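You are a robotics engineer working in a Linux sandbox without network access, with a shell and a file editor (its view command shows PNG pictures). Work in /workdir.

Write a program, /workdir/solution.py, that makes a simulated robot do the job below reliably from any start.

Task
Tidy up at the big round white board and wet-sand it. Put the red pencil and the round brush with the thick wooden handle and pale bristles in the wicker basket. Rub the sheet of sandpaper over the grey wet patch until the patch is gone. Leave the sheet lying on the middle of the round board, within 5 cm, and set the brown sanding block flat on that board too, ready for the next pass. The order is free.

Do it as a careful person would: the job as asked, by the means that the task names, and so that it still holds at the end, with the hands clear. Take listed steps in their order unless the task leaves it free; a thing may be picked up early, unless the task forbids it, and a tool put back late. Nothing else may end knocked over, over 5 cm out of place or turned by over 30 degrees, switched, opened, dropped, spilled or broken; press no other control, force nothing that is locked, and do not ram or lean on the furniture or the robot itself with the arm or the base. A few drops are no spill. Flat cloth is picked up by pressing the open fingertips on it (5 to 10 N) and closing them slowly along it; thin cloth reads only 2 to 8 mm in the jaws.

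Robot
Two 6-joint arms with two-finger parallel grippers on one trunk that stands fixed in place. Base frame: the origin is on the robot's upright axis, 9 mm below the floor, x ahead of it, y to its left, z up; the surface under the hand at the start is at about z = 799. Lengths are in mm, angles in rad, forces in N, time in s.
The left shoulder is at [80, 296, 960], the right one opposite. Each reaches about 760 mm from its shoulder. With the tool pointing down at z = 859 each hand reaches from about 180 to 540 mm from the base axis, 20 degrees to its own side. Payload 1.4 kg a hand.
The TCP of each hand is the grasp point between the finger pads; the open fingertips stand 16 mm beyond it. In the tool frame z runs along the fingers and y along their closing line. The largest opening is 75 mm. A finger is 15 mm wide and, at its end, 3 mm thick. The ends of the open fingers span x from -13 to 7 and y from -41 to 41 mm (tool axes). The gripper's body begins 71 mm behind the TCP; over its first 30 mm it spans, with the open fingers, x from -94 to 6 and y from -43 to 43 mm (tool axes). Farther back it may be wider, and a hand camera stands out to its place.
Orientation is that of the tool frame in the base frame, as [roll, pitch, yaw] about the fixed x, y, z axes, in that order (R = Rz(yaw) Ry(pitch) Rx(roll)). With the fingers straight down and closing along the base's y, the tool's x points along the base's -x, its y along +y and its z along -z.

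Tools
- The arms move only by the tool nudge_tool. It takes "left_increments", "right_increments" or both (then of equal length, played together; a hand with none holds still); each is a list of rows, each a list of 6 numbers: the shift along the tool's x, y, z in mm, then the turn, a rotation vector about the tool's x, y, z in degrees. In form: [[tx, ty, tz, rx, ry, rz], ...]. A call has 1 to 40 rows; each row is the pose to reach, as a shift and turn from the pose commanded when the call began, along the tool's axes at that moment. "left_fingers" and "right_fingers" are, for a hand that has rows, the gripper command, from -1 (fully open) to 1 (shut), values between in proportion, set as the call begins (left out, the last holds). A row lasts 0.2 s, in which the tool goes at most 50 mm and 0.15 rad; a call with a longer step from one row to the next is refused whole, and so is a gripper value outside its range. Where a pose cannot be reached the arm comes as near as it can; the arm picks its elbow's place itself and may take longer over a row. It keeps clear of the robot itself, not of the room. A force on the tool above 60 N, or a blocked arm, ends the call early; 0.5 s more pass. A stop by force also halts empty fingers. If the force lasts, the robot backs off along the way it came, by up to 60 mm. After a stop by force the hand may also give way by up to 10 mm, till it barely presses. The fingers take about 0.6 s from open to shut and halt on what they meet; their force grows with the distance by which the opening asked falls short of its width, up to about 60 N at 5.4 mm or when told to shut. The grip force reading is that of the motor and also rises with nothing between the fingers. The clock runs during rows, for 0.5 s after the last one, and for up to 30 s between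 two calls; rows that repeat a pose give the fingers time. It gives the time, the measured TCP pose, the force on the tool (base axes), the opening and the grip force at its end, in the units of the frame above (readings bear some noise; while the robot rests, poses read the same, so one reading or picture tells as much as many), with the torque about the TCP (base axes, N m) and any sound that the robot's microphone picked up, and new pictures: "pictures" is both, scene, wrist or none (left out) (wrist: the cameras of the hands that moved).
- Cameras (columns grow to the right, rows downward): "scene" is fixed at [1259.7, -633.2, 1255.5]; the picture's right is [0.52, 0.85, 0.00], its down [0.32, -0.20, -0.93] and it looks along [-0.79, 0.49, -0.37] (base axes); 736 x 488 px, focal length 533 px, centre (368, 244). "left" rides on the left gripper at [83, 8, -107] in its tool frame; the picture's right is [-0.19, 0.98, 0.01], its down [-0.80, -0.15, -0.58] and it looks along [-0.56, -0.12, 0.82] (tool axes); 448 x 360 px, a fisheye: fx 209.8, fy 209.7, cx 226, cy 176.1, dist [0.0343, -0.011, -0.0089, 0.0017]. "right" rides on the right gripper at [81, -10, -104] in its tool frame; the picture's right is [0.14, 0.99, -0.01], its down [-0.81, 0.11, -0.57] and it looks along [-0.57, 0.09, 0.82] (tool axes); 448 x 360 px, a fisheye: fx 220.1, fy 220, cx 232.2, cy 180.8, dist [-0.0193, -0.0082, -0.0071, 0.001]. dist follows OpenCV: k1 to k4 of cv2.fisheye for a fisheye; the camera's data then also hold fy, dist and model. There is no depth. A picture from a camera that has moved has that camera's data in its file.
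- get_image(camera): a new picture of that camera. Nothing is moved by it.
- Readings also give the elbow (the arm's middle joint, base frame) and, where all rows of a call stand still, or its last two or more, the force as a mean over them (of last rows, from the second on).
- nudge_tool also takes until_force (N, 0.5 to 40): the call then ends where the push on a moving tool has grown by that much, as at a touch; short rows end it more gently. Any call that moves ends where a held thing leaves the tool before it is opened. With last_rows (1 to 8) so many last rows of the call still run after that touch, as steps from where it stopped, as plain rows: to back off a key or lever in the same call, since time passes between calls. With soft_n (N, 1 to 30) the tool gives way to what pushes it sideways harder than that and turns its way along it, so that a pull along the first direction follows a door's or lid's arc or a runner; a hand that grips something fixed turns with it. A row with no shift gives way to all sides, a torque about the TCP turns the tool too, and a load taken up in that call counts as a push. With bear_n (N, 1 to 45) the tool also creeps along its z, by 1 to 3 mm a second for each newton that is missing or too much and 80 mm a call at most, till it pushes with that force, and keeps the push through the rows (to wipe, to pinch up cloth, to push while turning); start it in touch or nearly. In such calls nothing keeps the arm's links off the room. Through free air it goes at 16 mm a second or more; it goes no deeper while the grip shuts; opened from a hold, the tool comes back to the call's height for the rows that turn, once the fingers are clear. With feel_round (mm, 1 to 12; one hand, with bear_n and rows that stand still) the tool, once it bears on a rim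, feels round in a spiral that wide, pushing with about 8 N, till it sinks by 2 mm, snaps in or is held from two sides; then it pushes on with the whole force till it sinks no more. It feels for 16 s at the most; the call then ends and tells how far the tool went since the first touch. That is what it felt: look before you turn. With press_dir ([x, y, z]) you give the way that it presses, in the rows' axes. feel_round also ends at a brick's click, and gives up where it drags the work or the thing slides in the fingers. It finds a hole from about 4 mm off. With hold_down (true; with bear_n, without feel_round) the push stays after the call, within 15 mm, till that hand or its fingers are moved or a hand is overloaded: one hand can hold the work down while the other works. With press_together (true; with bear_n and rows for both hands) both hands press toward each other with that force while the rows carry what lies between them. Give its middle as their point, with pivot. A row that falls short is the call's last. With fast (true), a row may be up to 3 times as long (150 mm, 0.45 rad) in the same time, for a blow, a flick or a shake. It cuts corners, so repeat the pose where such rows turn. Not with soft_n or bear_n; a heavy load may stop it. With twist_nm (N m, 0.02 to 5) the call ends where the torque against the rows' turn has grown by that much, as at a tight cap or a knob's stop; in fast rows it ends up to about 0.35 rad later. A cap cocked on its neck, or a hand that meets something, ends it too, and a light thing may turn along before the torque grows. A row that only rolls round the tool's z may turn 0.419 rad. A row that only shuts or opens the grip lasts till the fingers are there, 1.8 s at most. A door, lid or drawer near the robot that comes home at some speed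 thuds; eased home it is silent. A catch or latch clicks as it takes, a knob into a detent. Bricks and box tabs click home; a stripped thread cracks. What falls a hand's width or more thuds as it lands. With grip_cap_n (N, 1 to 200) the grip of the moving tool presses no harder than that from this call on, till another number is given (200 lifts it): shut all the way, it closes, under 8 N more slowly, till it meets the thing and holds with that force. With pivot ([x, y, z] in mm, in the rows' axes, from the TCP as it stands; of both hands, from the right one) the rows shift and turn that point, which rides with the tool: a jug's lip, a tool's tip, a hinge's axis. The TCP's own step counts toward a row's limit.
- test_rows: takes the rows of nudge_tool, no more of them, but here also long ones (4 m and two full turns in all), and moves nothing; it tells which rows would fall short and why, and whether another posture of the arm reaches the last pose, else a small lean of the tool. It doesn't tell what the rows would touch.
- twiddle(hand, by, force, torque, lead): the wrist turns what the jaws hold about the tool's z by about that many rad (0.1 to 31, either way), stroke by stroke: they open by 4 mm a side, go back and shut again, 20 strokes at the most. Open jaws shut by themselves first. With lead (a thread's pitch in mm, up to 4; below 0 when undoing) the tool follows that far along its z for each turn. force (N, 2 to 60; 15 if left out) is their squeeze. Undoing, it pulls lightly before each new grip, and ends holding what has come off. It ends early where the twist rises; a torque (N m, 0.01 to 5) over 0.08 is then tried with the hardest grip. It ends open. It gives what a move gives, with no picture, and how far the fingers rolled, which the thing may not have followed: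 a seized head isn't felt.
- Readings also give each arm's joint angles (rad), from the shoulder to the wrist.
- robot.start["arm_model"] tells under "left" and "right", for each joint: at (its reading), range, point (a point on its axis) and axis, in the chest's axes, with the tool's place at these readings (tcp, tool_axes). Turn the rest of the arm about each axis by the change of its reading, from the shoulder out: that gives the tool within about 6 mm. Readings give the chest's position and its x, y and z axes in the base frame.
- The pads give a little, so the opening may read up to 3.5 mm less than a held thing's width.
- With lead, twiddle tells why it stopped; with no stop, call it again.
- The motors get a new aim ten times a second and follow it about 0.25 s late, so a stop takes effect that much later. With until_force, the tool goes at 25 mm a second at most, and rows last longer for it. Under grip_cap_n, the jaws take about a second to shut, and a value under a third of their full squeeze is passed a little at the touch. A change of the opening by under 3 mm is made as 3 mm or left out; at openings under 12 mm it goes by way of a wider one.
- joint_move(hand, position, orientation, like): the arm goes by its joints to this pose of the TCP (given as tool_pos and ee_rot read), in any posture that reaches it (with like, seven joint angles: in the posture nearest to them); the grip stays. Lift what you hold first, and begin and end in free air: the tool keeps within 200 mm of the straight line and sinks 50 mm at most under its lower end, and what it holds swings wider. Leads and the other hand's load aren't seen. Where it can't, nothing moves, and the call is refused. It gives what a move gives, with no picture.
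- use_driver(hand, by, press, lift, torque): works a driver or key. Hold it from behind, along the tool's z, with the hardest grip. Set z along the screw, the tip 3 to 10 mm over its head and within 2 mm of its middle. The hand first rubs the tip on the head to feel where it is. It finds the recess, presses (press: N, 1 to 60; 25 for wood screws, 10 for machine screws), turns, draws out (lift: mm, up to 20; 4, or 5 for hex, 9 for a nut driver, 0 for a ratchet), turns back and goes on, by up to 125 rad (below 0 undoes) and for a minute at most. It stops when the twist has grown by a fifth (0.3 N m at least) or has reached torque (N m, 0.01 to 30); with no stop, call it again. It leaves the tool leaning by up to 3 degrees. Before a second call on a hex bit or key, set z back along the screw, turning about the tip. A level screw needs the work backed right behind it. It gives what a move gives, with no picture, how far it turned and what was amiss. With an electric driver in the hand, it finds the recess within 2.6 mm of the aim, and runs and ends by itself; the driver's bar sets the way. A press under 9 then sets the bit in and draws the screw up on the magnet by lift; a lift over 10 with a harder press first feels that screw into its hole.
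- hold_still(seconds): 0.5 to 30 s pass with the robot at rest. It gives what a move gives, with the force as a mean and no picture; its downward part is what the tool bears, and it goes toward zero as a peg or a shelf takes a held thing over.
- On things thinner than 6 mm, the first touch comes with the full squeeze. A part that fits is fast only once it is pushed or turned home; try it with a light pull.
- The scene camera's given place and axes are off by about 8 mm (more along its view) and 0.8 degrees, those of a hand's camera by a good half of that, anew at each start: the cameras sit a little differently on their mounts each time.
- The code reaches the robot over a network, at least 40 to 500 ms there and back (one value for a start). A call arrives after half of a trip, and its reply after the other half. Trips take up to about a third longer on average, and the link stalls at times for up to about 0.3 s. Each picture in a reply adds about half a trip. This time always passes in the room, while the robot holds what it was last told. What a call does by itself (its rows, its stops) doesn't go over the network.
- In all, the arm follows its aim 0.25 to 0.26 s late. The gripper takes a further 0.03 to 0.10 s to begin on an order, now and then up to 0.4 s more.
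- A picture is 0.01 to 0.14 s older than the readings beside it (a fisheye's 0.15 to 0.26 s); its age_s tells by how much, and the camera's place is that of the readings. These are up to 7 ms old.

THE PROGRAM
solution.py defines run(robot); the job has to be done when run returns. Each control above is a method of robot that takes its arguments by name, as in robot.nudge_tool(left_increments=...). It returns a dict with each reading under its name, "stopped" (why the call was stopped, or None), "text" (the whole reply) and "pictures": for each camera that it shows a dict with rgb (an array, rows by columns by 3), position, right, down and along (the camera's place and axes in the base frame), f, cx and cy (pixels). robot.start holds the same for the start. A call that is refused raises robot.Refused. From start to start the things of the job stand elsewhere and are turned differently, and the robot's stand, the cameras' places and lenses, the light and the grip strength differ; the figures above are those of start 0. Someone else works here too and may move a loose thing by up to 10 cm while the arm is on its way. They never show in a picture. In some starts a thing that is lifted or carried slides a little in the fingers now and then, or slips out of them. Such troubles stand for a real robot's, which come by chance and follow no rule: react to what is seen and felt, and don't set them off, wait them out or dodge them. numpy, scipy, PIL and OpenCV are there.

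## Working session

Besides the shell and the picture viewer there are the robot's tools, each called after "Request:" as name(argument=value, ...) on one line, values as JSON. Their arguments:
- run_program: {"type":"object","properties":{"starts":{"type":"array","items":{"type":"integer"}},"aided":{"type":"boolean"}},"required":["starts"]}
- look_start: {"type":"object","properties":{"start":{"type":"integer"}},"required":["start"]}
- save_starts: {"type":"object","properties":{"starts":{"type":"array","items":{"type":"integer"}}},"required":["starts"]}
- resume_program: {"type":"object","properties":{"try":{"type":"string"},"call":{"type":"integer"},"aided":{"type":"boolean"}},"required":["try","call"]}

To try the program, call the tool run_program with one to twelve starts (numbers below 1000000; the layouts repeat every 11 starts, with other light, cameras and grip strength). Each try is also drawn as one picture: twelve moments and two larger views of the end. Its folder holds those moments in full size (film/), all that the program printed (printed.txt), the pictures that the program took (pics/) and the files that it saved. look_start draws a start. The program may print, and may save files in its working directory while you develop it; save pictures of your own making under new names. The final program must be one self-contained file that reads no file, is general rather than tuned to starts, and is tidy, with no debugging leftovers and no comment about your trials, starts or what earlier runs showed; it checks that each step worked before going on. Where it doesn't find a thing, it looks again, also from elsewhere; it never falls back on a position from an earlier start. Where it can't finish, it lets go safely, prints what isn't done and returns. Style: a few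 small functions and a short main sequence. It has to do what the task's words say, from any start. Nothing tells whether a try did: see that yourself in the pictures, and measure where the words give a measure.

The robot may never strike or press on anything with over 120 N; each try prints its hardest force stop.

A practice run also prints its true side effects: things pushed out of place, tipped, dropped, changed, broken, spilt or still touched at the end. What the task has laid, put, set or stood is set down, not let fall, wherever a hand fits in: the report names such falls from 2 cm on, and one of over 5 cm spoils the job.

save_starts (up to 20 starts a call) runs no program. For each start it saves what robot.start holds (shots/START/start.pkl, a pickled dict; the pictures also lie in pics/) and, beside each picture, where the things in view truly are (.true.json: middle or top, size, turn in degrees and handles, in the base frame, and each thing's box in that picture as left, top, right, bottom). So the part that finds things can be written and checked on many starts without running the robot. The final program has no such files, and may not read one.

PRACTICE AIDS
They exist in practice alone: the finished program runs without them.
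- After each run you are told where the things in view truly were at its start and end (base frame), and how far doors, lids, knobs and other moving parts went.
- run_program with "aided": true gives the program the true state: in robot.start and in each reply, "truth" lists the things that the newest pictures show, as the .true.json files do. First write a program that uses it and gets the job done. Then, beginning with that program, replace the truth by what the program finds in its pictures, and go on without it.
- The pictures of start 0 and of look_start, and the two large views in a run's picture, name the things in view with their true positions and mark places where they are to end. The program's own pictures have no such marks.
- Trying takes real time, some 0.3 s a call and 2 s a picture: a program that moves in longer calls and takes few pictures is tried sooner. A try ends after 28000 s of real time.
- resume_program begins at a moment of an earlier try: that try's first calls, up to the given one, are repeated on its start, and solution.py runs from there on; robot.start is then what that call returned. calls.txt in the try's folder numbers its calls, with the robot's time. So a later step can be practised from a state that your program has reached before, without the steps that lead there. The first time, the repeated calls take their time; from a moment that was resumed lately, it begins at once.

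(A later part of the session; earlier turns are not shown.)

```bash
cd /workdir && cmp solution.py sol_v34_final.py && wc -l solution.py && sed -n 1,420p solution.py
```

```text
1187 solution.py
"""Tidy up at the round board and wet-sand it.

The hand cameras do all the finding; the fingertips and the board's rim calibrate them.
Lengths are in mm, angles in rad and forces in N. A pose is a position and a rotation matrix.
"""
from collections import namedtuple
from contextlib import suppress

import cv2
import numpy as np
from scipy import ndimage
from scipy.optimize import least_squares
from scipy.spatial.transform import Rotation

UP = np.array([0.0, 0.0, 1.0])
TABLE_GUESS = 799.0
BOARD_RADIUS, BOARD_HEIGHT = 228.5, 25.0
BASKET_WALL = np.array([[78.0, 5.0], [135.0, 88.0]])  # radius and height of its foot and rim
BASKET_RADIUS, BASKET_FLOOR = 143.0, 14.0
CUP_RADIUS, CUP_HEIGHT = 33.0, 35.0
STOWED = ("pencil", "brush")  # what goes in the basket

# The things to carry. holds: where they may be gripped, from the middle along the length; tips:
# height of the fingertips over the support; gap: opening before the grip; jaws: openings that
# mean "held"; roll: largest lean of the hand about the length, in degrees.
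Item = namedtuple("Item", "length width height holds tips gap jaws roll")
ITEMS = {
    "pencil": Item(172, 8, 8, holds=(-20, 0, 20), tips=0, gap=36, jaws=(3, 12), roll=0),
    "brush": Item(178, 38, 38, holds=(-41, -8, 30), tips=0, gap=64, jaws=(17, 45), roll=40),
    "block": Item(110, 62, 30, holds=(-20, 0, 20), tips=6, gap=75, jaws=(52, 69), roll=10),
}


class Trouble(Exception):
    """A step did not work."""


# ---------------------------------------------------------------- arms

UPPER_ARM, FOREARM, FOREARM_KINK, WRIST = 264.0, 252.3, 0.2401, 73.9
WRIST_TO_TCP = np.array([44.0, 0.0, 166.4])
JOINT_LOW = np.array([-2.5, -1.5, 0.52, -1.52, -1.5, -2.04])
JOINT_HIGH = np.array([2.5, 2.0, 3.0, 1.52, 1.5, 2.04])
STIFFNESS = np.array([80.0, 80.0, 80.0, 10.0, 10.0, 10.0]) * 1000  # N mm / rad
FINGERTIPS = np.array([[5.6, -39.0, 16.0], [5.6, 39.0, 16.0]])  # the corners that a camera sees


def turn(axes, *angles):
    angles = np.stack(np.broadcast_arrays(*angles), -1)
    matrices = Rotation.from_euler(axes, angles.reshape(-1, len(axes))).as_matrix()
    return matrices.reshape(angles.shape[:-1] + (3, 3))


def heading(yaw):
    return np.stack([np.cos(yaw), np.sin(yaw), np.zeros_like(yaw)], -1)


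def apart(a, b):
    """Level distance."""
    return np.linalg.norm((a - b)[..., :2], axis=-1)


def downward(yaw, pitch=0.0, roll=0.0):
    """Fingers down, closing across yaw, their tips pitched toward it, then rolled about it."""
    return turn("ZXY", yaw, roll, np.pi - pitch)


def forward(base, q):
    q = np.moveaxis(q, -1, 0)
    slopes = q[1], q[1] + q[2] - FOREARM_KINK, q[1] + q[2] + q[3]
    links = list(zip((UPPER_ARM, FOREARM, WRIST), slopes))
    out = 20 + sum(length * np.sin(slope) for length, slope in links)
    up = sum(length * np.cos(slope) for length, slope in links)
    R = turn("Z", q[0]) @ turn("YXZ", slopes[2], q[4], q[5])
    return base + heading(q[0]) * out[..., None] + UP * up[..., None] + R @ WRIST_TO_TCP, R


def inverse(base, p, R):
    x, y, z = np.moveaxis(p - R @ WRIST_TO_TCP - base, -1, 0)
    swing = np.arctan2(y, x)
    M = turn("Z", -swing) @ R
    slope = np.arctan2(M[..., 0, 2], M[..., 2, 2]) % (2 * np.pi)
    out, up = np.hypot(x, y) - 20 - WRIST * np.sin(slope), z - WRIST * np.cos(slope)
    cosine = (out ** 2 + up ** 2 - UPPER_ARM ** 2 - FOREARM ** 2) / (2 * UPPER_ARM * FOREARM)
    bend = np.arccos(np.clip(cosine, -1, 1))
    shoulder = np.arctan2(out, up) - np.arctan2(np.sin(bend), UPPER_ARM / FOREARM + np.cos(bend))
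    elbow = bend + FOREARM_KINK
    return np.stack([swing, shoulder, elbow, slope - shoulder - elbow,
                     -np.arcsin(M[..., 1, 2]), np.arctan2(M[..., 1, 0], M[..., 1, 1])], -1)


def leeway(q):
    return np.minimum(q - JOINT_LOW, JOINT_HIGH - q).min(-1)


class Arm:
    """One arm. Its true joint angles are taken to be the read ones plus self.offset."""

    def __init__(self, robot, side):
        self.robot, self.side, self.reply = robot, side, robot.start
        x, y, _ = robot.start["arm_model"][side]["point"][0]
        self.base = np.array([x, y, 0.0]) + robot.start["chest position"]
        self.command = self.read()
        self.offset = self.usual_offset = np.zeros(6)
        self.lens_shift = np.zeros(3)
        self.white = np.full(3, 220.0)
        self.load = None

    def read(self):
        R = turn("xyz", *self.reply[self.side + "_ee_rot"])
        return inverse(self.base, np.array(self.reply[self.side + "_tool_pos"]), R)

    def pose(self):
        return forward(self.base, self.read() + self.offset)

    def opening(self):
        return self.reply[self.side + "_width"]

    def bearing(self, p):
        return np.arctan2(p[1] - self.base[1], p[0] - self.base[0])

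    def exact(self, p, R):
        return inverse(self.base, p, R) - self.offset

    def joints(self, p, R, margin=0.0):
        """Angles for a pose; the fingers lean outward as far as is needed to reach it."""
        bearing = self.bearing(p)
        q = self.exact(p, turn("ZYZ", bearing, -np.arange(0, 1.2, 0.01), -bearing) @ R)
        within = leeway(q * [1, 1, 1, 1, 1, 0]) > margin
        if not within.any():
            raise Trouble("out of reach")
        return q[within.argmax()]

    def pushing(self, q, force):
        """The command with which the soft joints, standing at q, exert this force."""
        levers = (forward(self.base, q + 1e-4 * np.eye(6))[0] - forward(self.base, q)[0]) / 1e-4
        return q + levers @ force / STIFFNESS

    def follow(self, path, pace=35.0, gap=None, rest=0):
        """Pass through these joint angles at pace mm a row at the most, then rest some rows."""
        rows = [self.command]
        for q in np.clip(path, JOINT_LOW, JOINT_HIGH):
            p, R = forward(self.base, np.linspace(rows[-1], q, 9))
            shift = np.linalg.norm(np.diff(p, axis=0), axis=1).max()
            angle = Rotation.from_matrix(R[1:] @ R[:-1].transpose(0, 2, 1)).magnitude().max()
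            count = int(8 * max(shift / pace, angle / 0.12)) + 1
            rows += list(np.linspace(rows[-1], q, count + 1)[1:])
        rows = rows[1:] + rows[-1:] * rest
        for first in range(0, len(rows), 40):
            self.send(np.array(rows[first:first + 40]), gap)

    def send(self, rows, gap=None, **order):
        (p0, R0), (p, R) = forward(self.base, self.command), forward(self.base, rows)
        steps = np.c_[(p - p0) @ R0, Rotation.from_matrix(R0.T @ R).as_rotvec(degrees=True)]
        order[self.side + "_increments"] = steps.tolist()
        if gap is not None:
            order[self.side + "_fingers"] = float(np.clip(1 - gap / 37.5, -1, 1))
        try:
            self.reply = self.robot.nudge_tool(**order)
        except self.robot.Refused as refusal:
            raise Trouble(f"a move was refused: {refusal}") from refusal
        self.command = rows[-1]
        if self.reply["stopped"] or "out of reach" in self.reply["text"]:
            self.command = self.read()
            raise Trouble(self.reply["stopped"] or "the arm fell short")

    def snap(self):
        self.send(self.command[None], pictures="wrist")
        return View(self, self.reply["pictures"][self.side])

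    def grip(self, gap):
        self.follow([self.command], gap=gap, rest=4)

    def sink(self, p, R, way=UP, give=5.0):
        """Go on down toward p in small steps, steering onto the line that leaves p this way, till
        the hand is there, can reach no deeper, or stands still and trails its command by give mm
        more than in free air. Tells how far over p it is."""
        aim = forward(self.base, self.command + self.offset)[0]
        here, free_lag, stalls = self.pose()[0], 8.0, []
        for _ in range(40):
            if not stalls:
                aim += np.clip(0.4 * (p + way * (here - p)[2] - here), -4, 4)
            aim -= 5 * (UP if stalls else way)
            try:
                self.follow([self.joints(aim, R)])
            except Trouble:
                break
            before, here = here, self.pose()[0]
            drop, lag = before[2] - here[2], here[2] - aim[2]
            if drop > 3.5:
                free_lag = np.clip(lag, 8, 14)
            stalls = stalls + [drop] if lag > free_lag + 1 else []
            stands = len(stalls) > 1 and sum(stalls[-2:]) < 2 and lag > free_lag + give
            if stands or lag > 28 or here[2] < p[2] + 2:
                break
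        return self.pose()[0][2] - p[2]

    def settle(self, p, R, within=2.0):
        """Go to a pose nearby and steer out the level error that the joints' friction leaves."""
        aim = p.copy()
        for _ in range(4):
            self.follow([self.joints(aim, R)], pace=15)
            if apart(p, self.pose()[0]) < within:
                break
            aim[:2] += np.clip(0.8 * (p - self.pose()[0])[:2], -8, 8)


# ---------------------------------------------------------------- hand cameras

class View:
    """A picture of a hand camera, with the means to go between its pixels and the room."""

    def __init__(self, arm, picture):
        self.base, self.q, self.opening = arm.base, arm.read(), arm.opening()
        self.rgb = picture["rgb"].astype(np.float32)
        self.focal = np.array([picture["f"], picture["fy"]])
        self.middle = np.array([picture["cx"], picture["cy"]])
        self.bulge = np.r_[picture["dist"][::-1], 1.0]
        p, R = forward(self.base, self.q)
        self.lens = (picture["position"] - p) @ R
        self.mount = R.T @ np.array([picture["right"], picture["down"], picture["along"]]).T
        self.shift_lens(arm.lens_shift)
        self.place(arm.offset)

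    def shift_lens(self, shift):
        self.lens = self.lens + shift
        self.clear = self.unhidden()

    def place(self, offset):
        self.p, self.R = forward(self.base, self.q + offset)
        self.eye = self.p + self.R @ self.lens

    def tool_pixels(self, points):
        ray = (points - self.lens) @ self.mount
        across = np.hypot(ray[..., 0], ray[..., 1]) + 1e-9
        angle = np.minimum(np.arctan2(across, ray[..., 2]), 1.4)
        scale = angle * np.polyval(self.bulge, angle ** 2) / across
        return ray[..., :2] * scale[..., None] * self.focal + self.middle

    def pixels(self, points):
        return self.tool_pixels((points - self.p) @ self.R)

    def unhidden(self):
        """1 where the picture shows the room, 0 on the hand and outside the lens's circle."""
        rows, columns = np.indices(self.rgb.shape[:2])
        rim = np.hypot(columns - self.middle[0], rows - self.middle[1])
        clear = (rim < 0.48 * self.rgb.shape[1]).astype(np.uint8)
        finger = np.array([[7, 0, 16], [7, 3, 16], [-13, 0, 16], [7, 0, -60], [7, 28, -50],
                           [7, 28, -62], [-92, 0, -55], [-92, 15, -55]]) + [0, self.opening / 2, 0]
        body = np.array([[x, y, z] for x in (-94, 6) for y in (-50, 0, 50) for z in (-58, -150)])
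        for part in (finger, finger * [1, -1, 1], body):
            cv2.fillConvexPoly(clear, cv2.convexHull(self.tool_pixels(part).astype(np.int32)), 0)
        return cv2.erode(clear, np.ones((7, 7), np.uint8), borderValue=0).astype(np.float32)


def sample(image, pixels):
    pixels = pixels.astype(np.float32)
    return cv2.remap(image, pixels[..., 0], pixels[..., 1], cv2.INTER_LINEAR)


def blur(image, sigma):
    return cv2.GaussianBlur(image, (0, 0), sigma)


def level_grid(centre, half, cell):
    """Points of a level square; x grows along its rows and y down its columns."""
    x, y = np.meshgrid(*[np.arange(-(half // cell), half // cell + 1) * cell] * 2)
    return centre + np.stack([x, y, np.zeros_like(x)], -1)


def lens_error(views):
    """How far the lens sits from its given place, by where the open fingertips show."""
    view, brightest = views[0], blur(np.max([v.rgb.max(2) for v in views], 0), 0.8)
    seen = []
    for tip in FINGERTIPS:
        points = level_grid(tip, 16, 0.5)
        shade = sample(brightest, view.tool_pixels(points))
        blobs, _ = ndimage.label(shade < np.percentile(shade, [1, 70]).mean())
        finger = points[blobs == blobs.flat[shade.argmin()]]
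        seen.append(finger[np.argsort(-finger[:, 0])[:12]].mean(0))
    scale = apart(*FINGERTIPS) / apart(*seen)
    error = FINGERTIPS.mean(0) + scale * (view.lens - np.mean(seen, 0)) - view.lens
    return error if np.linalg.norm(error) < 22 else np.zeros(3)


def paleness(view):
    return blur(np.log(view.rgb[..., 1] + view.rgb[..., 2] + 16), 0.8)


def board_white(view, board, otherwise):
    """The board's colour in this picture."""
    points = level_grid(board, BOARD_RADIUS, 10)
    at = view.pixels(points)
    shown = (sample(view.clear, at) > 0.9) & (apart(points, board) < BOARD_RADIUS - 15)
    return np.percentile(sample(view.rgb, at)[shown], 70, 0) if shown.sum() > 60 else otherwise


def board_guesses(views):
    """The middles of the discs that stand out palest from what is round them, best first."""
    points = level_grid(views[0].base * [1, 1, 0] + UP * (TABLE_GUESS + BOARD_HEIGHT), 1100, 8)
    radius = apart(level_grid(UP, 310, 8), UP) - BOARD_RADIUS
    pixels = [view.pixels(points) for view in views]
    weights = [sample(view.clear, at) for view, at in zip(views, pixels)]
    total = sum(w * sample(paleness(v), at) for v, at, w in zip(views, pixels, weights))
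    seen, means, cover = (sum(weights) > 0.5).astype(np.float32), [], 1.0
    mosaic = np.exp(3 * total / np.maximum(sum(weights), 0.5)) * seen
    for band in (radius < -20, (radius > 20) & (radius < 80)):
        kernel = band / band.sum()
        share = cv2.filter2D(seen, -1, kernel)
        means.append(cv2.filter2D(mosaic, -1, kernel) / np.maximum(share, 0.01))
        cover = np.minimum(cover, share)
    score = (means[0] - means[1]) * (cover > 0.5) * (apart(points, views[0].base) < 800)
    for _ in range(4):
        guess = points.reshape(-1, 3)[score.argmax()]
        score[apart(points, guess) < 60] = 0
        yield guess


def rim_marks(view, board, reach):
    """Points of the board's rim, their outward normals in the picture, and the pixels within
    reach along these at which the picture darkens most."""
    out = heading(np.linspace(0, 2 * np.pi, 120, endpoint=False))
    points = board + BOARD_RADIUS * out
    at = view.pixels(points)
    normal = (view.pixels(points + np.cross(UP, out)) - at) @ [[0, 1], [-1, 0]]
    normal /= np.linalg.norm(normal, axis=1, keepdims=True) + 1e-9
    line = at[:, None] + normal[:, None] * np.arange(-reach - 1, reach + 1.1, 0.25)[:, None]
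    shade = sample(paleness(view), line)
    fall = (shade[:, :-8] - shade[:, 8:]) * sample(view.clear, line)[:, 4:-4]
    fall *= np.exp(2 * (shade[:, :-8] - shade.max(1, keepdims=True)))
    good = (fall.max(1) > 0.06) & (sample(view.clear, at[None])[0] > 0.9)
    return points[good], normal[good], line[np.arange(len(line)), fall.argmax(1) + 4][good]


def fit_rim(views, board, offset, doubt, reaches):
    """The joint offsets and the board's middle with which the rim lands where the views show it.
    doubt: how far off each joint, the TCP and the board may be."""
    base, q = views[0].base, np.array([view.q for view in views])
    tcp = forward(base, q + offset)[0]

    def misfit(change):
        errors = []
        for view, (points, normal, edge) in zip(views, marks):
            view.place(offset + change[:6])
            error = ((view.pixels(points - found + board + change[6:]) - edge) * normal).sum(1)
            errors.append(0.7 * np.arctan(error * 4 / reach))
        drift = (forward(base, q + offset + change[:6])[0] - tcp).ravel()
        return np.concatenate([*errors, change[:6] / doubt[0], drift / doubt[1],
                               change[6:] / doubt[2]])

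    change = np.zeros(9)
    for reach in reaches:
        found = board + change[6:]
        for view in views:
            view.place(offset + change[:6])
        marks = [rim_marks(view, found, reach) for view in views]
        change = least_squares(misfit, change, x_scale=[0.01] * 6 + [3] * 3, max_nfev=12).x
    for view in views:
        view.place(offset + change[:6])
    return offset + change[:6], board + change[6:]


def find_board(views):
    """The middle of the board's top: the first guess that leads to a rim seen in the views."""
    for guess in board_guesses(views):
        board, hits = fit_rim(views, guess, np.zeros(6), (0.04, 10, 100), (30, 20, 12, 8, 5))[1], 0
        for view in views:
            points, _, edge = rim_marks(view, board, 8)
            hits += (apart(view.pixels(points), edge) < 1.2).sum()
        if hits > 110:
            return board
    raise Trouble("the board was not found")



# ---------------------------------------------------------------- finding things

Spot = namedtuple("Spot", "p yaw fit", defaults=[0.0])
Disc = namedtuple("Disc", "p radius")

# Lowest and highest hue (degrees), strength and lightness, against the board's white.
RED = [5, 0.33, -2.4], [50, 2.0, -0.45]
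WOOD = [38, 0.34, -1.5], [68, 1.1, -0.42]
GREY = [-180, 0.0, -1.2], [180, 0.24, 0.2]
BRISTLE = [56, 0.23, -1.2], [86, 0.55, -0.1]
CORK = [55, 0.35, -1.25], [74, 0.72, -0.22]
PAPER = [55, 0.18, -1.1], [85, 0.55, -0.08]
WICKER = [25, 0.18, -2.6], [68, 1.0, -0.9]

# How each thing looks from above. level: height of its outline over the support; middle: height
# of its middle; inset: how far from the outline colours are compared; least: the poorest fit
# that counts; outline: one half of it, as runs of a colour along corners (length, width).
Look = namedtuple("Look", "level middle inset least outline")
HALF_CIRCLE = heading(np.linspace(np.pi, 0, 41))[:, :2]
LOOKS = {
    "basket": Look(92, 45, 5, 0.45, [(WICKER, BASKET_RADIUS * HALF_CIRCLE)]),
    "cup": Look(CUP_HEIGHT, 17, 10, 0.46, [(GREY, CUP_RADIUS * HALF_CIRCLE[i:i + 11:5])
                                           for i in (0, 10, 20, 30)]),
    "pencil": Look(4, 4, 4, 0.42, [(RED, [(-66, 4), (0, 4)]), (RED, [(0, 4), (66, 4)])]),
    "brush": Look(19, 19, 6, 0.42, [(WOOD, [(-89, 0), (-84, 10), (-66, 16), (-45, 16)]),
                                    (WOOD, [(-45, 16), (-12, 12), (6, 16)]),
                                    (GREY, [(11, 19), (37, 19)]),
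                                    (BRISTLE, [(44, 19), (86, 18), (89, 0)])]),
    "block": Look(30, 15, 4, 0.42, [(CORK, [(-55, 0), (-55, 31), (0, 31)]),
                                    (CORK, [(0, 31), (55, 31), (55, 0)])]),
    "sheet": Look(0, 0, 5, 0.45, [(PAPER, [(-70, 0), (-70, 57), (0, 57)]),
                                  (PAPER, [(0, 57), (70, 57), (70, 0)])]),
}
CELL, SURE_FIT = 2.0, 0.54


def top_view(bench, views, points, fill=1):
    """Redness, yellowness and lightness at a grid of points; NaN where no view shows them.
    The basket is left out, unless the grid is about it. Bright gaps under fill cells are closed."""
    total, weights, basket = 0, 0, bench.spots.get("basket")
    for view in views:
        clear, at, rays = view.clear.copy(), view.pixels(points), view.eye - points
        if basket and apart(points.mean((0, 1)), basket.p) > 1:
            foot, around = basket.p - UP * LOOKS["basket"].middle, heading(np.linspace(0, 6.3, 40))
            wall = np.vstack([foot + around * r * 1.14 + UP * (z + 8) for r, z in BASKET_WALL])
```

```bash
cd /workdir && sed -n 420,820p solution.py
```

```text
            wall = np.vstack([foot + around * r * 1.14 + UP * (z + 8) for r, z in BASKET_WALL])
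            cv2.fillConvexPoly(clear, cv2.convexHull(view.pixels(wall).astype(np.int32)), 0)
        weight = sample(clear, at) * (rays[..., 2] / np.linalg.norm(rays, axis=-1)) ** 12
        total = total + weight[..., None] * sample(view.rgb / view.white, at)
        weights = weights + weight
    mosaic = blur(total, 0.6) / (blur(weights, 0.6)[..., None] + 1e-12)
    red, green, blue = np.log(ndimage.grey_opening(mosaic, (fill, fill, 1)) + 0.02).T
    colours = np.array([red - green, (red + green) / 2 - blue, green], np.float32).T
    return np.where(weights[..., None] > 1e-7, colours, np.float32(np.nan))


def likeness(colours, bounds):
    """From 0 to 1: how nearly the colours lie within these bounds."""
    redness, yellowness, lightness = np.moveaxis(colours, -1, 0)
    strength = np.hypot(redness, yellowness)
    shades = np.dstack([np.degrees(np.arctan2(yellowness, redness)), strength, lightness])
    amiss = (shades - np.clip(shades, *bounds)) * [1, 1, 0.5]
    amiss[..., 0] = np.radians(amiss[..., 0]) * strength
    return (1 / (1 + (amiss ** 2).sum(-1) / 0.04 ** 2)).astype(np.float32)


def probes(corners, inset):
    """Points just inside and just outside a run of an outline, as complex numbers."""
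    corners, pairs = np.array(corners) @ [1, 1j], []
    for a, b in zip(corners, corners[1:]):
        count = max(round(abs(b - a) / (2 * inset)), 1)
        for share in (np.arange(count) + 0.5) / count:
            pairs.append(a + (b - a) * (share + np.array([-1j, 1j]) * inset / abs(b - a)))
    return np.array(pairs, np.complex64).T


def contrast(name, step):
    """How much a step in colour speaks for the thing's edge."""
    if name == "pencil":
        return np.maximum(step[..., 0], 0)
    if name == "cup":
        return np.maximum(step @ np.array([-0.5, -1, 0.4], np.float32) - 0.05, 0)
    return np.sqrt(step ** 2 @ np.array([1, 1, 0.25], np.float32))


def fit(name, colours, runs, poses, unseen):
    """From 0 to 1: how well all runs show at each pose (x, y from the grid's middle, yaw).
    unseen: what a hidden part counts at each pose."""
    x, y, yaw, unseen = np.c_[poses, unseen].astype(np.float32).T[..., None]
    turned, product = np.exp(1j * yaw), 1
    for alike, pairs in runs:
        at = (pairs[:, None] * turned + (x + 1j * y)) * np.float32(1 / CELL)
        inner, outer = np.stack([at.real, at.imag], -1) + len(colours) // 2
        edge = contrast(name, sample(colours, inner) - sample(colours, outer))
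        sharpness = np.where(np.isnan(edge), unseen, edge / (edge + 0.12))
        product = product * (np.fmin(sample(alike, inner), 1) * sharpness).mean(1)
    return product ** (1 / len(runs))


def search(bench, views, name, centre, reach, expected_yaw=None):
    """Where the thing lies within reach of centre, or None. Hidden parts have the benefit of the
    doubt under the basket's rim and, if the thing is expected at centre, there."""
    look, runs = LOOKS[name], []
    points = level_grid(centre, reach + 150, CELL)
    points[..., 2] = bench.support(points, name) + look.level
    colours = top_view(bench, views, points, fill=9 if name == "basket" else 1)
    for bounds, corners in look.outline:
        alike, pairs = likeness(colours, bounds), probes(corners, look.inset)
        runs += [(alike, pairs), (alike, pairs.conj())]
    step = np.array([5, 5, np.radians(7.5)])
    places = level_grid(0 * UP, reach, step[0])
    near_colour = ndimage.maximum_filter(np.nan_to_num(runs[0][0]), 15)
    hopeful = sample(near_colour, places / CELL + len(colours) // 2) > 0.5
    places = places[hopeful & (apart(places, 0) < reach) | (apart(places, 0) < 30)]
    yaws = np.arange({"basket": 1, "cup": 1, "brush": 48}.get(name, 24)) * step[2]
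    poses = (places + yaws[:, None, None] * UP).reshape(-1, 3)
    for _ in range(5):
        stray, unseen = apart(poses, 0) / 12, np.full(len(poses), 0.15)
        if name in ITEMS and "basket" in bench.spots:
            unseen[apart(centre + poses, bench.spots["basket"].p) < 200] = 0.33
        if expected_yaw is not None:
            stray = np.hypot(apart(poses, 0), 60 * np.sin(poses[:, 2] - expected_yaw))
            unseen += (0.45 - unseen) * np.exp(-(stray / 30) ** 4)
        fits = np.concatenate([fit(name, colours, runs, poses[i:i + 4000], unseen[i:i + 4000])
                               for i in range(0, len(poses), 4000)])
        rank = fits * (1 - 0.003 * np.clip(stray, 10, 50))
        best, step = poses[np.argsort(-rank)[:120]], step / 2
        poses = (best[:, None] + np.c_[(*choices(*[[-1, 0, 1]] * 3),)] * step).reshape(-1, 3)
    p, yaw = centre + best[0] * [1, 1, 0], best[0, 2]
    p[2] = bench.support(p, name) + look.middle
    if name == "brush":  # seen aslant, the colours on its round back seem shifted along it
        slant = min(((view.eye - p) / (view.eye - p)[2] for view in views), key=np.linalg.norm)
        p += (16 * slant @ heading(yaw) - 5) * heading(yaw)
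    return Spot(p, yaw, fits.max()) if fits.max() > look.least else None


def find_bottle(bench, views):
    """The tall blue-green bottle, which the hands have to keep clear of."""
    score = 1
    for height in (15, 115):
        points = level_grid(bench.board + UP * (height - BOARD_HEIGHT), 900, 5)
        score = score * (top_view(bench, views, points)[..., 0] < -0.25)
    score = blur(score.astype(np.float32), 4)
    return Spot(points.reshape(-1, 3)[score.argmax()], 0.0) if score.max() > 0.2 else None


def wet_marks(bench, view, points, closely):
    """At which points the view shows the board, and at which it shows it wet: with a dark mark
    that is broad or bluish or, where it looks closely, with any grey speck."""
    colours = top_view(bench, [view], points)
    shown = ~np.isnan(colours[..., 0])
    redness, yellowness, lightness = cv2.split(blur(np.nan_to_num(colours), 1.0))
    bare = shown & (redness + yellowness < 0.16) & (lightness > -0.9)
    bare = ndimage.minimum_filter(bare & (apart(points, bench.board) < BOARD_RADIUS - 10), 11)
    darker = bare & (ndimage.black_tophat(lightness, 90) > 0.15)
    bluer = ndimage.black_tophat(redness.clip(max=0.02), 90) > 0.05
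    specks = bare & (ndimage.black_tophat(lightness, 24) > 0.055)
    pools = ndimage.grey_opening(darker, 21) | ndimage.grey_opening(darker & bluer, 7)
    return shown, pools | ndimage.binary_opening(closely & (darker | specks))


def find_patch(bench, views, margin):
    """A disc round the largest wet mark on the board and those near it, or None if it is clean.
    Specks count up to the margin from where the patch was, but not in the block's shade."""
    points, zone = level_grid(bench.board, BOARD_RADIUS + 40, 1), bench.wet_zone
    beyond = apart(points, bench.board + zone.p) - zone.radius if zone else np.inf
    lit = "block" not in bench.spots or apart(points, bench.spots["block"].p) > 100
    shown, wet = np.any([wet_marks(bench, view, points, lit & (beyond < margin))
                         for view in views], 0)
    if zone and shown[beyond < 12].mean() < 0.75:
        raise Trouble("the place of the patch is not in view")
    blobs, count = ndimage.label(wet)
    if not count:
        return None
    middle = points[blobs == np.bincount(blobs[wet]).argmax()].mean(0)
    marks = points[wet][apart(points[wet], middle) < 40 + apart(points[wet], middle).min()]
    (x, y), radius = cv2.minEnclosingCircle(marks[:, :2].astype(np.float32))
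    return Disc(np.array([x, y, bench.board[2]]), radius)


# ---------------------------------------------------------------- planning

# way: the line along which the hand comes and goes, per mm of height; item: how the fingers take
# hold; draw: None, or the shift by which they only draw the thing along.
Grasp = namedtuple("Grasp", "cost p R pitch way item draw")
Load = namedtuple("Load", "name grasp centre")  # centre: the held thing's, in the tool frame
TRUNK_FRONT, TRUNK_TOP = 155.0, 845.0  # the room that the hands have to leave for the trunk
CRAMPED = 9  # the cost of a grasp from which on it may pay to draw the thing elsewhere first


def hand_balls(gap):
    """Balls (x, y, z, radius in the tool frame) that cover the hand but for its fingertips."""
    finger = np.array([[-3, 3, -15, 9], [-3, 8, -35, 10], [-3, 13, -56, 12], [-45, 13, -56, 12],
                       [-31, 2, -9, 8], [-49, 6, -26, 8], [-68, 10, -43, 9], [-87, 15, -61, 9]])
    finger = finger + [0, gap / 2, 0, 0]
    half = np.r_[finger, [[-8, 29, -85, 16], [-44, 29, -85, 16], [-80, 29, -85, 16]]]
    camera = [[90, 0, -114, 27], [35, 0, -120, 10]]
    wrist = [[-44, 0, -125, 34], [-44, 0, -170, 58]]
    return np.r_[half, half * [1, -1, 1, 1], camera, wrist]


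def load_balls(load):
    item = ITEMS[load.name]
    spread = np.linspace(-1, 1, 7)[:, None] * (item.length - item.width) / 2
    axis = downward(0.0, load.grasp.pitch)[0]
    return np.c_[load.centre + spread * axis, np.full(7, item.width / 2)]


def footprint(name):
    """Points over the thing's length and width, as balls of no size."""
    along, across = choices(np.linspace(-0.5, 0.5, 7), [-0.5, 0, 0.5])
    return np.c_[along * ITEMS[name].length, across * ITEMS[name].width, np.zeros((len(along), 2))]


def to_segment(points, a, b):
    share = np.clip((points - a) @ (b - a) / ((b - a) @ (b - a)), 0, 1)
    return np.linalg.norm(points - a - share[..., None] * (b - a), axis=-1)


def clearance(bench, p, R, balls, but=None):
    """For each pose, the least gap between the balls and the known things or the robot's trunk."""
    points = p[..., None, :] + balls[:, :3] @ np.swapaxes(R, -1, -2)
    height = points[..., 2] - bench.table()

    def to_cylinder(centre, radius, top):
        return np.maximum(apart(points, centre) - radius, height - top)

    to_trunk = np.maximum(points[..., 0] - TRUNK_FRONT, points[..., 2] - TRUNK_TOP)
    gaps = [height, to_cylinder(bench.board, BOARD_RADIUS, BOARD_HEIGHT), to_trunk]
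    for name, spot in bench.spots.items():
        if name == "basket":
            gaps.append(to_segment(np.stack([apart(points, spot.p), height], -1), *BASKET_WALL) - 8)
        elif name == "bottle":
            gaps.append(to_cylinder(spot.p, 45, 190))
        elif name == "cup":
            gaps.append(to_cylinder(spot.p, CUP_RADIUS, CUP_HEIGHT))
        elif name in ITEMS and name != but:
            half = heading(spot.yaw) * (ITEMS[name].length - ITEMS[name].width) / 2
            gaps.append(to_segment(points, spot.p - half, spot.p + half) - ITEMS[name].width / 2)
    return (np.min(gaps, 0) - balls[:, 3]).min(-1)


def awkwardness(bench, arm, path, R, name, gap):
    """Cost of poses at the end of a path: lean, nearness to things and to the joints' ends."""
    room = clearance(bench, np.array(path), R, hand_balls(gap), but=name).min(0)
    spare = leeway(arm.exact(path[-1], R))
    faults = [np.arccos(np.clip(-R[..., 2, 2], -1, 1)) / 0.35, (18 - room) / 8, (4 - room) / 2,
              (0.3 - spare) / 0.15]
    return np.where((spare > 0.08) & (room > -15), (np.maximum(faults, 0) ** 2).sum(0), np.inf)


def choices(*ranges):
    return [values.ravel() for values in np.meshgrid(*ranges, indexing="ij")]


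def plan_release(bench, arm, name, pitch, centre):
    """Cost and hand pose for setting down a thing held at this pitch, with its middle at centre
    in the tool frame: the block on a free part of the board, the others in the basket."""
    yaws = np.radians(np.arange(0, 360, 15))
    if name == "block":
        yaw, around, out = choices(yaws, yaws, [135, 150, 165])
        R = downward(yaw, pitch)
        goal = bench.board + heading(around) * out[:, None] + UP * ITEMS[name].height / 2
        room = block_room(bench, goal, yaw)
        cost = np.where(room > 5, (np.maximum(35 - room, 0) / 10) ** 2, np.inf)
    else:
        yaw, roll, short = choices(yaws, np.radians(np.arange(-40, 41, 10)), [0, 15, 30])
        R = downward(yaw, pitch, roll)
        basket = bench.spot("basket").p
        back = np.clip(bench.first["basket"] - basket, -8, 8)  # a load nudges the light basket
        goal = basket + back - heading(arm.bearing(basket)) * short[:, None]
        goal[:, 2] = bench.table() + 24 + ITEMS[name].height / 2
        lengthwise = short * np.cos(yaw - arm.bearing(basket))
        cost = (short / 20) ** 2 + (lengthwise / 12) ** 2
    p = goal - R @ centre
    cost = cost + awkwardness(bench, arm, [p], R, name, ITEMS[name].gap - 10)
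    return cost.min(), p[cost.argmin()], R[cost.argmin()]


def block_room(bench, goal, yaw):
    """How far the block, lying there, keeps from the board's rim, its middle and other things."""
    outline = goal[..., None, :] + footprint("block")[:, :3] @ turn("Z", -yaw)
    from_middle = apart(outline, bench.board)
    room = np.minimum(BOARD_RADIUS - from_middle, from_middle - 85)
    for name, radius in (("sheet", 90), ("patch", 120), ("pencil", 90), ("brush", 90)):
        if name in bench.spots:
            room = np.minimum(room, apart(outline, bench.spots[name].p) - radius)
    if bench.wet_zone:
        room = np.minimum(room, apart(outline - bench.board, bench.wet_zone.p) - 40)
    return room.min(-1)


def best_holds(bench, arm, name, item, spot, like=None):
    """The handiest holds on the thing at this spot, best first; turned nearly as like, if given."""
    flip, pitch, roll, slide = choices([0, np.pi], np.radians(np.arange(-20, 41, 5)),
                                       np.radians(np.arange(-item.roll, item.roll + 1, 5)),
                                       item.holds)
    R = downward(spot.yaw + flip, pitch, roll)
    aside = heading(spot.yaw + flip - np.pi / 2) * np.tan(roll)[:, None]
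    hold, way = spot.p + heading(spot.yaw) * slide[:, None], UP + aside
    tips = np.c_[(*choices([-10, 7], np.array([-0.5, 0.5]) * np.mean(item.jaws), [16]),)]
    lowest = (R[:, 2] @ tips.T).min(1)
    p = hold + R[..., 2] * ((item.tips - item.height / 2 - lowest) / R[:, 2, 2])[:, None]
    cost = awkwardness(bench, arm, [p + 110 * way, p + 45 * way, p], R, name, item.gap)
    cost += (slide / 22) ** 2 + (np.degrees(roll) / (item.roll + 1)) ** 2
    fingers = hold + np.multiply.outer([-1, 1], R[..., 1]) * (item.gap / 2 + 8)
    if "cup" in bench.spots:
        to_cup = apart(fingers, bench.spots["cup"].p).min(0) - CUP_RADIUS
        cost += (np.maximum(20 - to_cup, 0) / 4) ** 2
    if item.gap > item.width:
        on_the_board = bench.support(fingers, name).max(0) > spot.p[2]
        cost += 12 * on_the_board + (overhang(bench, item, spot.p + 45 * aside, spot.yaw) / 6) ** 2
    if like is not None:
        cost += (Rotation.from_matrix(like.T @ R).magnitude() / 0.15).clip(0, 2) ** 2
    return [Grasp(cost[i], p[i], R[i], pitch[i], way[i], item, None) for i in np.argsort(cost)[:40]]


def overhang(bench, item, p, yaw):
    """How far the basket's rim stands out over a thing that lies there."""
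    if "basket" not in bench.spots:
        return 0
    half = heading(yaw) * (item.length - item.width) / 2
    gap = to_segment((bench.spots["basket"].p - p) * [1, 1, 0], -half, half) - item.width / 2
    return np.maximum(BASKET_RADIUS - gap, 0)


def with_release(bench, arm, name, hold, middle):
    """The hold on a thing whose middle lies there, with the cost of setting it down added."""
    release = plan_release(bench, arm, name, hold.pitch, (middle - hold.p) @ hold.R)
    return hold._replace(cost=hold.cost + release[0])


def plan_draw(bench, arm, name, like):
    """Holds on the thing's back, each with a free place nearby to draw it to."""
    item, (p, yaw, _) = ITEMS[name], bench.spot(name)
    on_top = item._replace(tips=item.height - 6, gap=18, jaws=18, roll=20)
    hold = best_holds(bench, arm, name, on_top, Spot(p, yaw), like)[0]
    for length, bearing in zip(*choices([40, 70], np.radians(np.arange(0, 360, 20)))):
        there = p + length * heading(bearing)
        outward = apart(there, bench.middle()) - apart(p, bench.middle())
        if clearance(bench, there, turn("Z", yaw), footprint(name), but=name) > 3:
            then = best_holds(bench, arm, name, item, Spot(there, yaw))[0]
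            cost = with_release(bench, arm, name, then, there).cost + outward / 40
            yield hold._replace(cost=CRAMPED + hold.cost + cost, draw=there - p)


def plan_grasp(bench, arm, name, like=None):
    """The handiest grasp from which the thing can also be set down or, where it lies cramped, a
    hold by which to draw it into the open."""
    spot, plans = bench.spot(name), []
    for hold in best_holds(bench, arm, name, ITEMS[name], spot, like):
        if all(plan.cost > hold.cost for plan in plans):
            plans.append(with_release(bench, arm, name, hold, spot.p))
    if all(plan.cost > CRAMPED for plan in plans):
        plans += plan_draw(bench, arm, name, like)
    return min(plans, key=lambda plan: plan.cost)


def travel(bench, arm, p, R, gap=None, pace=35.0):
    """Go to a pose in the air, rising on the way as far as is needed to pass over things."""
    here, attitude = forward(arm.base, arm.command + arm.offset)
    tips = [[-3, side * arm.opening() / 2, 8, 10] for side in (-1, 1)]
    balls = np.r_[hand_balls(max(arm.opening(), gap or 0)), tips]
    if arm.load:
        balls = np.r_[balls, load_balls(arm.load)]
    for level in np.arange(min(here[2], p[2]), max(here[2], p[2], bench.table() + 220) + 15, 15):
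        ends = [arm.joints(np.r_[at[:2], max(at[2], level)], turned)
                for at, turned in ((here, attitude), (p, R))]
        poses = forward(arm.base, np.linspace(*ends, 30) + arm.offset)
        if clearance(bench, *poses, balls).min() > 25:
            break
    arm.follow([*ends, arm.joints(p, R)], pace, gap, rest=1)


# ---------------------------------------------------------------- looking round

class Bench:
    """The two arms and what is known of the things before them."""

    def __init__(self, robot):
        self.right, self.left = self.arms = Arm(robot, "right"), Arm(robot, "left")
        self.board = None  # the middle of its top
        self.first = {}  # where each thing was first seen
        self.wet_zone = None  # where the patch was first seen, from the board's middle
        self.spots, self.done, self.surveys, self.rubs = {}, set(), 0, 0

    def table(self):
        return self.board[2] - BOARD_HEIGHT

    def middle(self):
        """The middle of the work place, between the board and the basket."""
        return (self.board + self.spots["basket"].p) / 2 if "basket" in self.spots else self.board

    def support(self, points, name):
        """Height of what the thing would rest on at these points."""
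        if name == "basket":
            return self.table()
        in_basket = "basket" in self.spots and apart(points, self.spots["basket"].p) < 100
        on_board = apart(points, self.board) < BOARD_RADIUS
        return self.table() + BOARD_HEIGHT * on_board + BASKET_FLOOR * in_basket

    def spot(self, name):
        if name not in self.spots:
            raise Trouble(f"the {name} was not found")
        return self.spots[name]

    def note(self, name, spot):
        self.spots.pop(name, None)
        if spot:
            self.spots[name] = spot
            self.first.setdefault(name, spot.p)

    def tick(self, name, is_done):
        self.done = self.done | {name} if is_done else self.done - {name}


def aloft(arm, bearing, out, pitch):
    """Joint angles that hold the hand high over everything on the table."""
    p = arm.base * [1, 1, 0] + heading(bearing) * out + UP * (TABLE_GUESS + 250)
    return arm.joints(p, downward(bearing, pitch))


def rise(arm, height=TABLE_GUESS + 230):
    """Lift the hand straight up, drawing it in where the arm is too short for that."""
    p, R = forward(arm.base, arm.command + arm.offset)
    if p[2] < height:
        inward = -heading(arm.bearing(p)) * (apart(p, arm.base) > 480) * 0.5
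        lifts = np.linspace(0, height - p[2], 7)[1:]
        arm.follow([arm.joints(p + UP * lift + inward * max(lift - 60, 0), R) for lift in lifts])


def park(arm):
    resting = aloft(arm, np.sign(arm.base[1]) * 0.5, 260, 0.2)
    if abs(arm.command - resting).max() > 0.2:
        rise(arm)
        arm.follow([resting])


def sweep(arm, count):
    """Pictures from high up of all that the arm can reach; from other places for each count."""
    stops = [(42, 370, 18), (15, 280, 10)]
    if arm.side == "right":
        stops = [(-50, 330, 14), (-15, 300, 10), (15, 250, 5), (25, 420, 24), (55, 280, 10)]
    change = [(0, 0, 0), (-14, 60, 8), (7, -30, -4)][count % 3]
    for inward, out, pitch in np.add(stops, change):
        bearing = -np.sign(arm.base[1]) * np.radians(inward)
```

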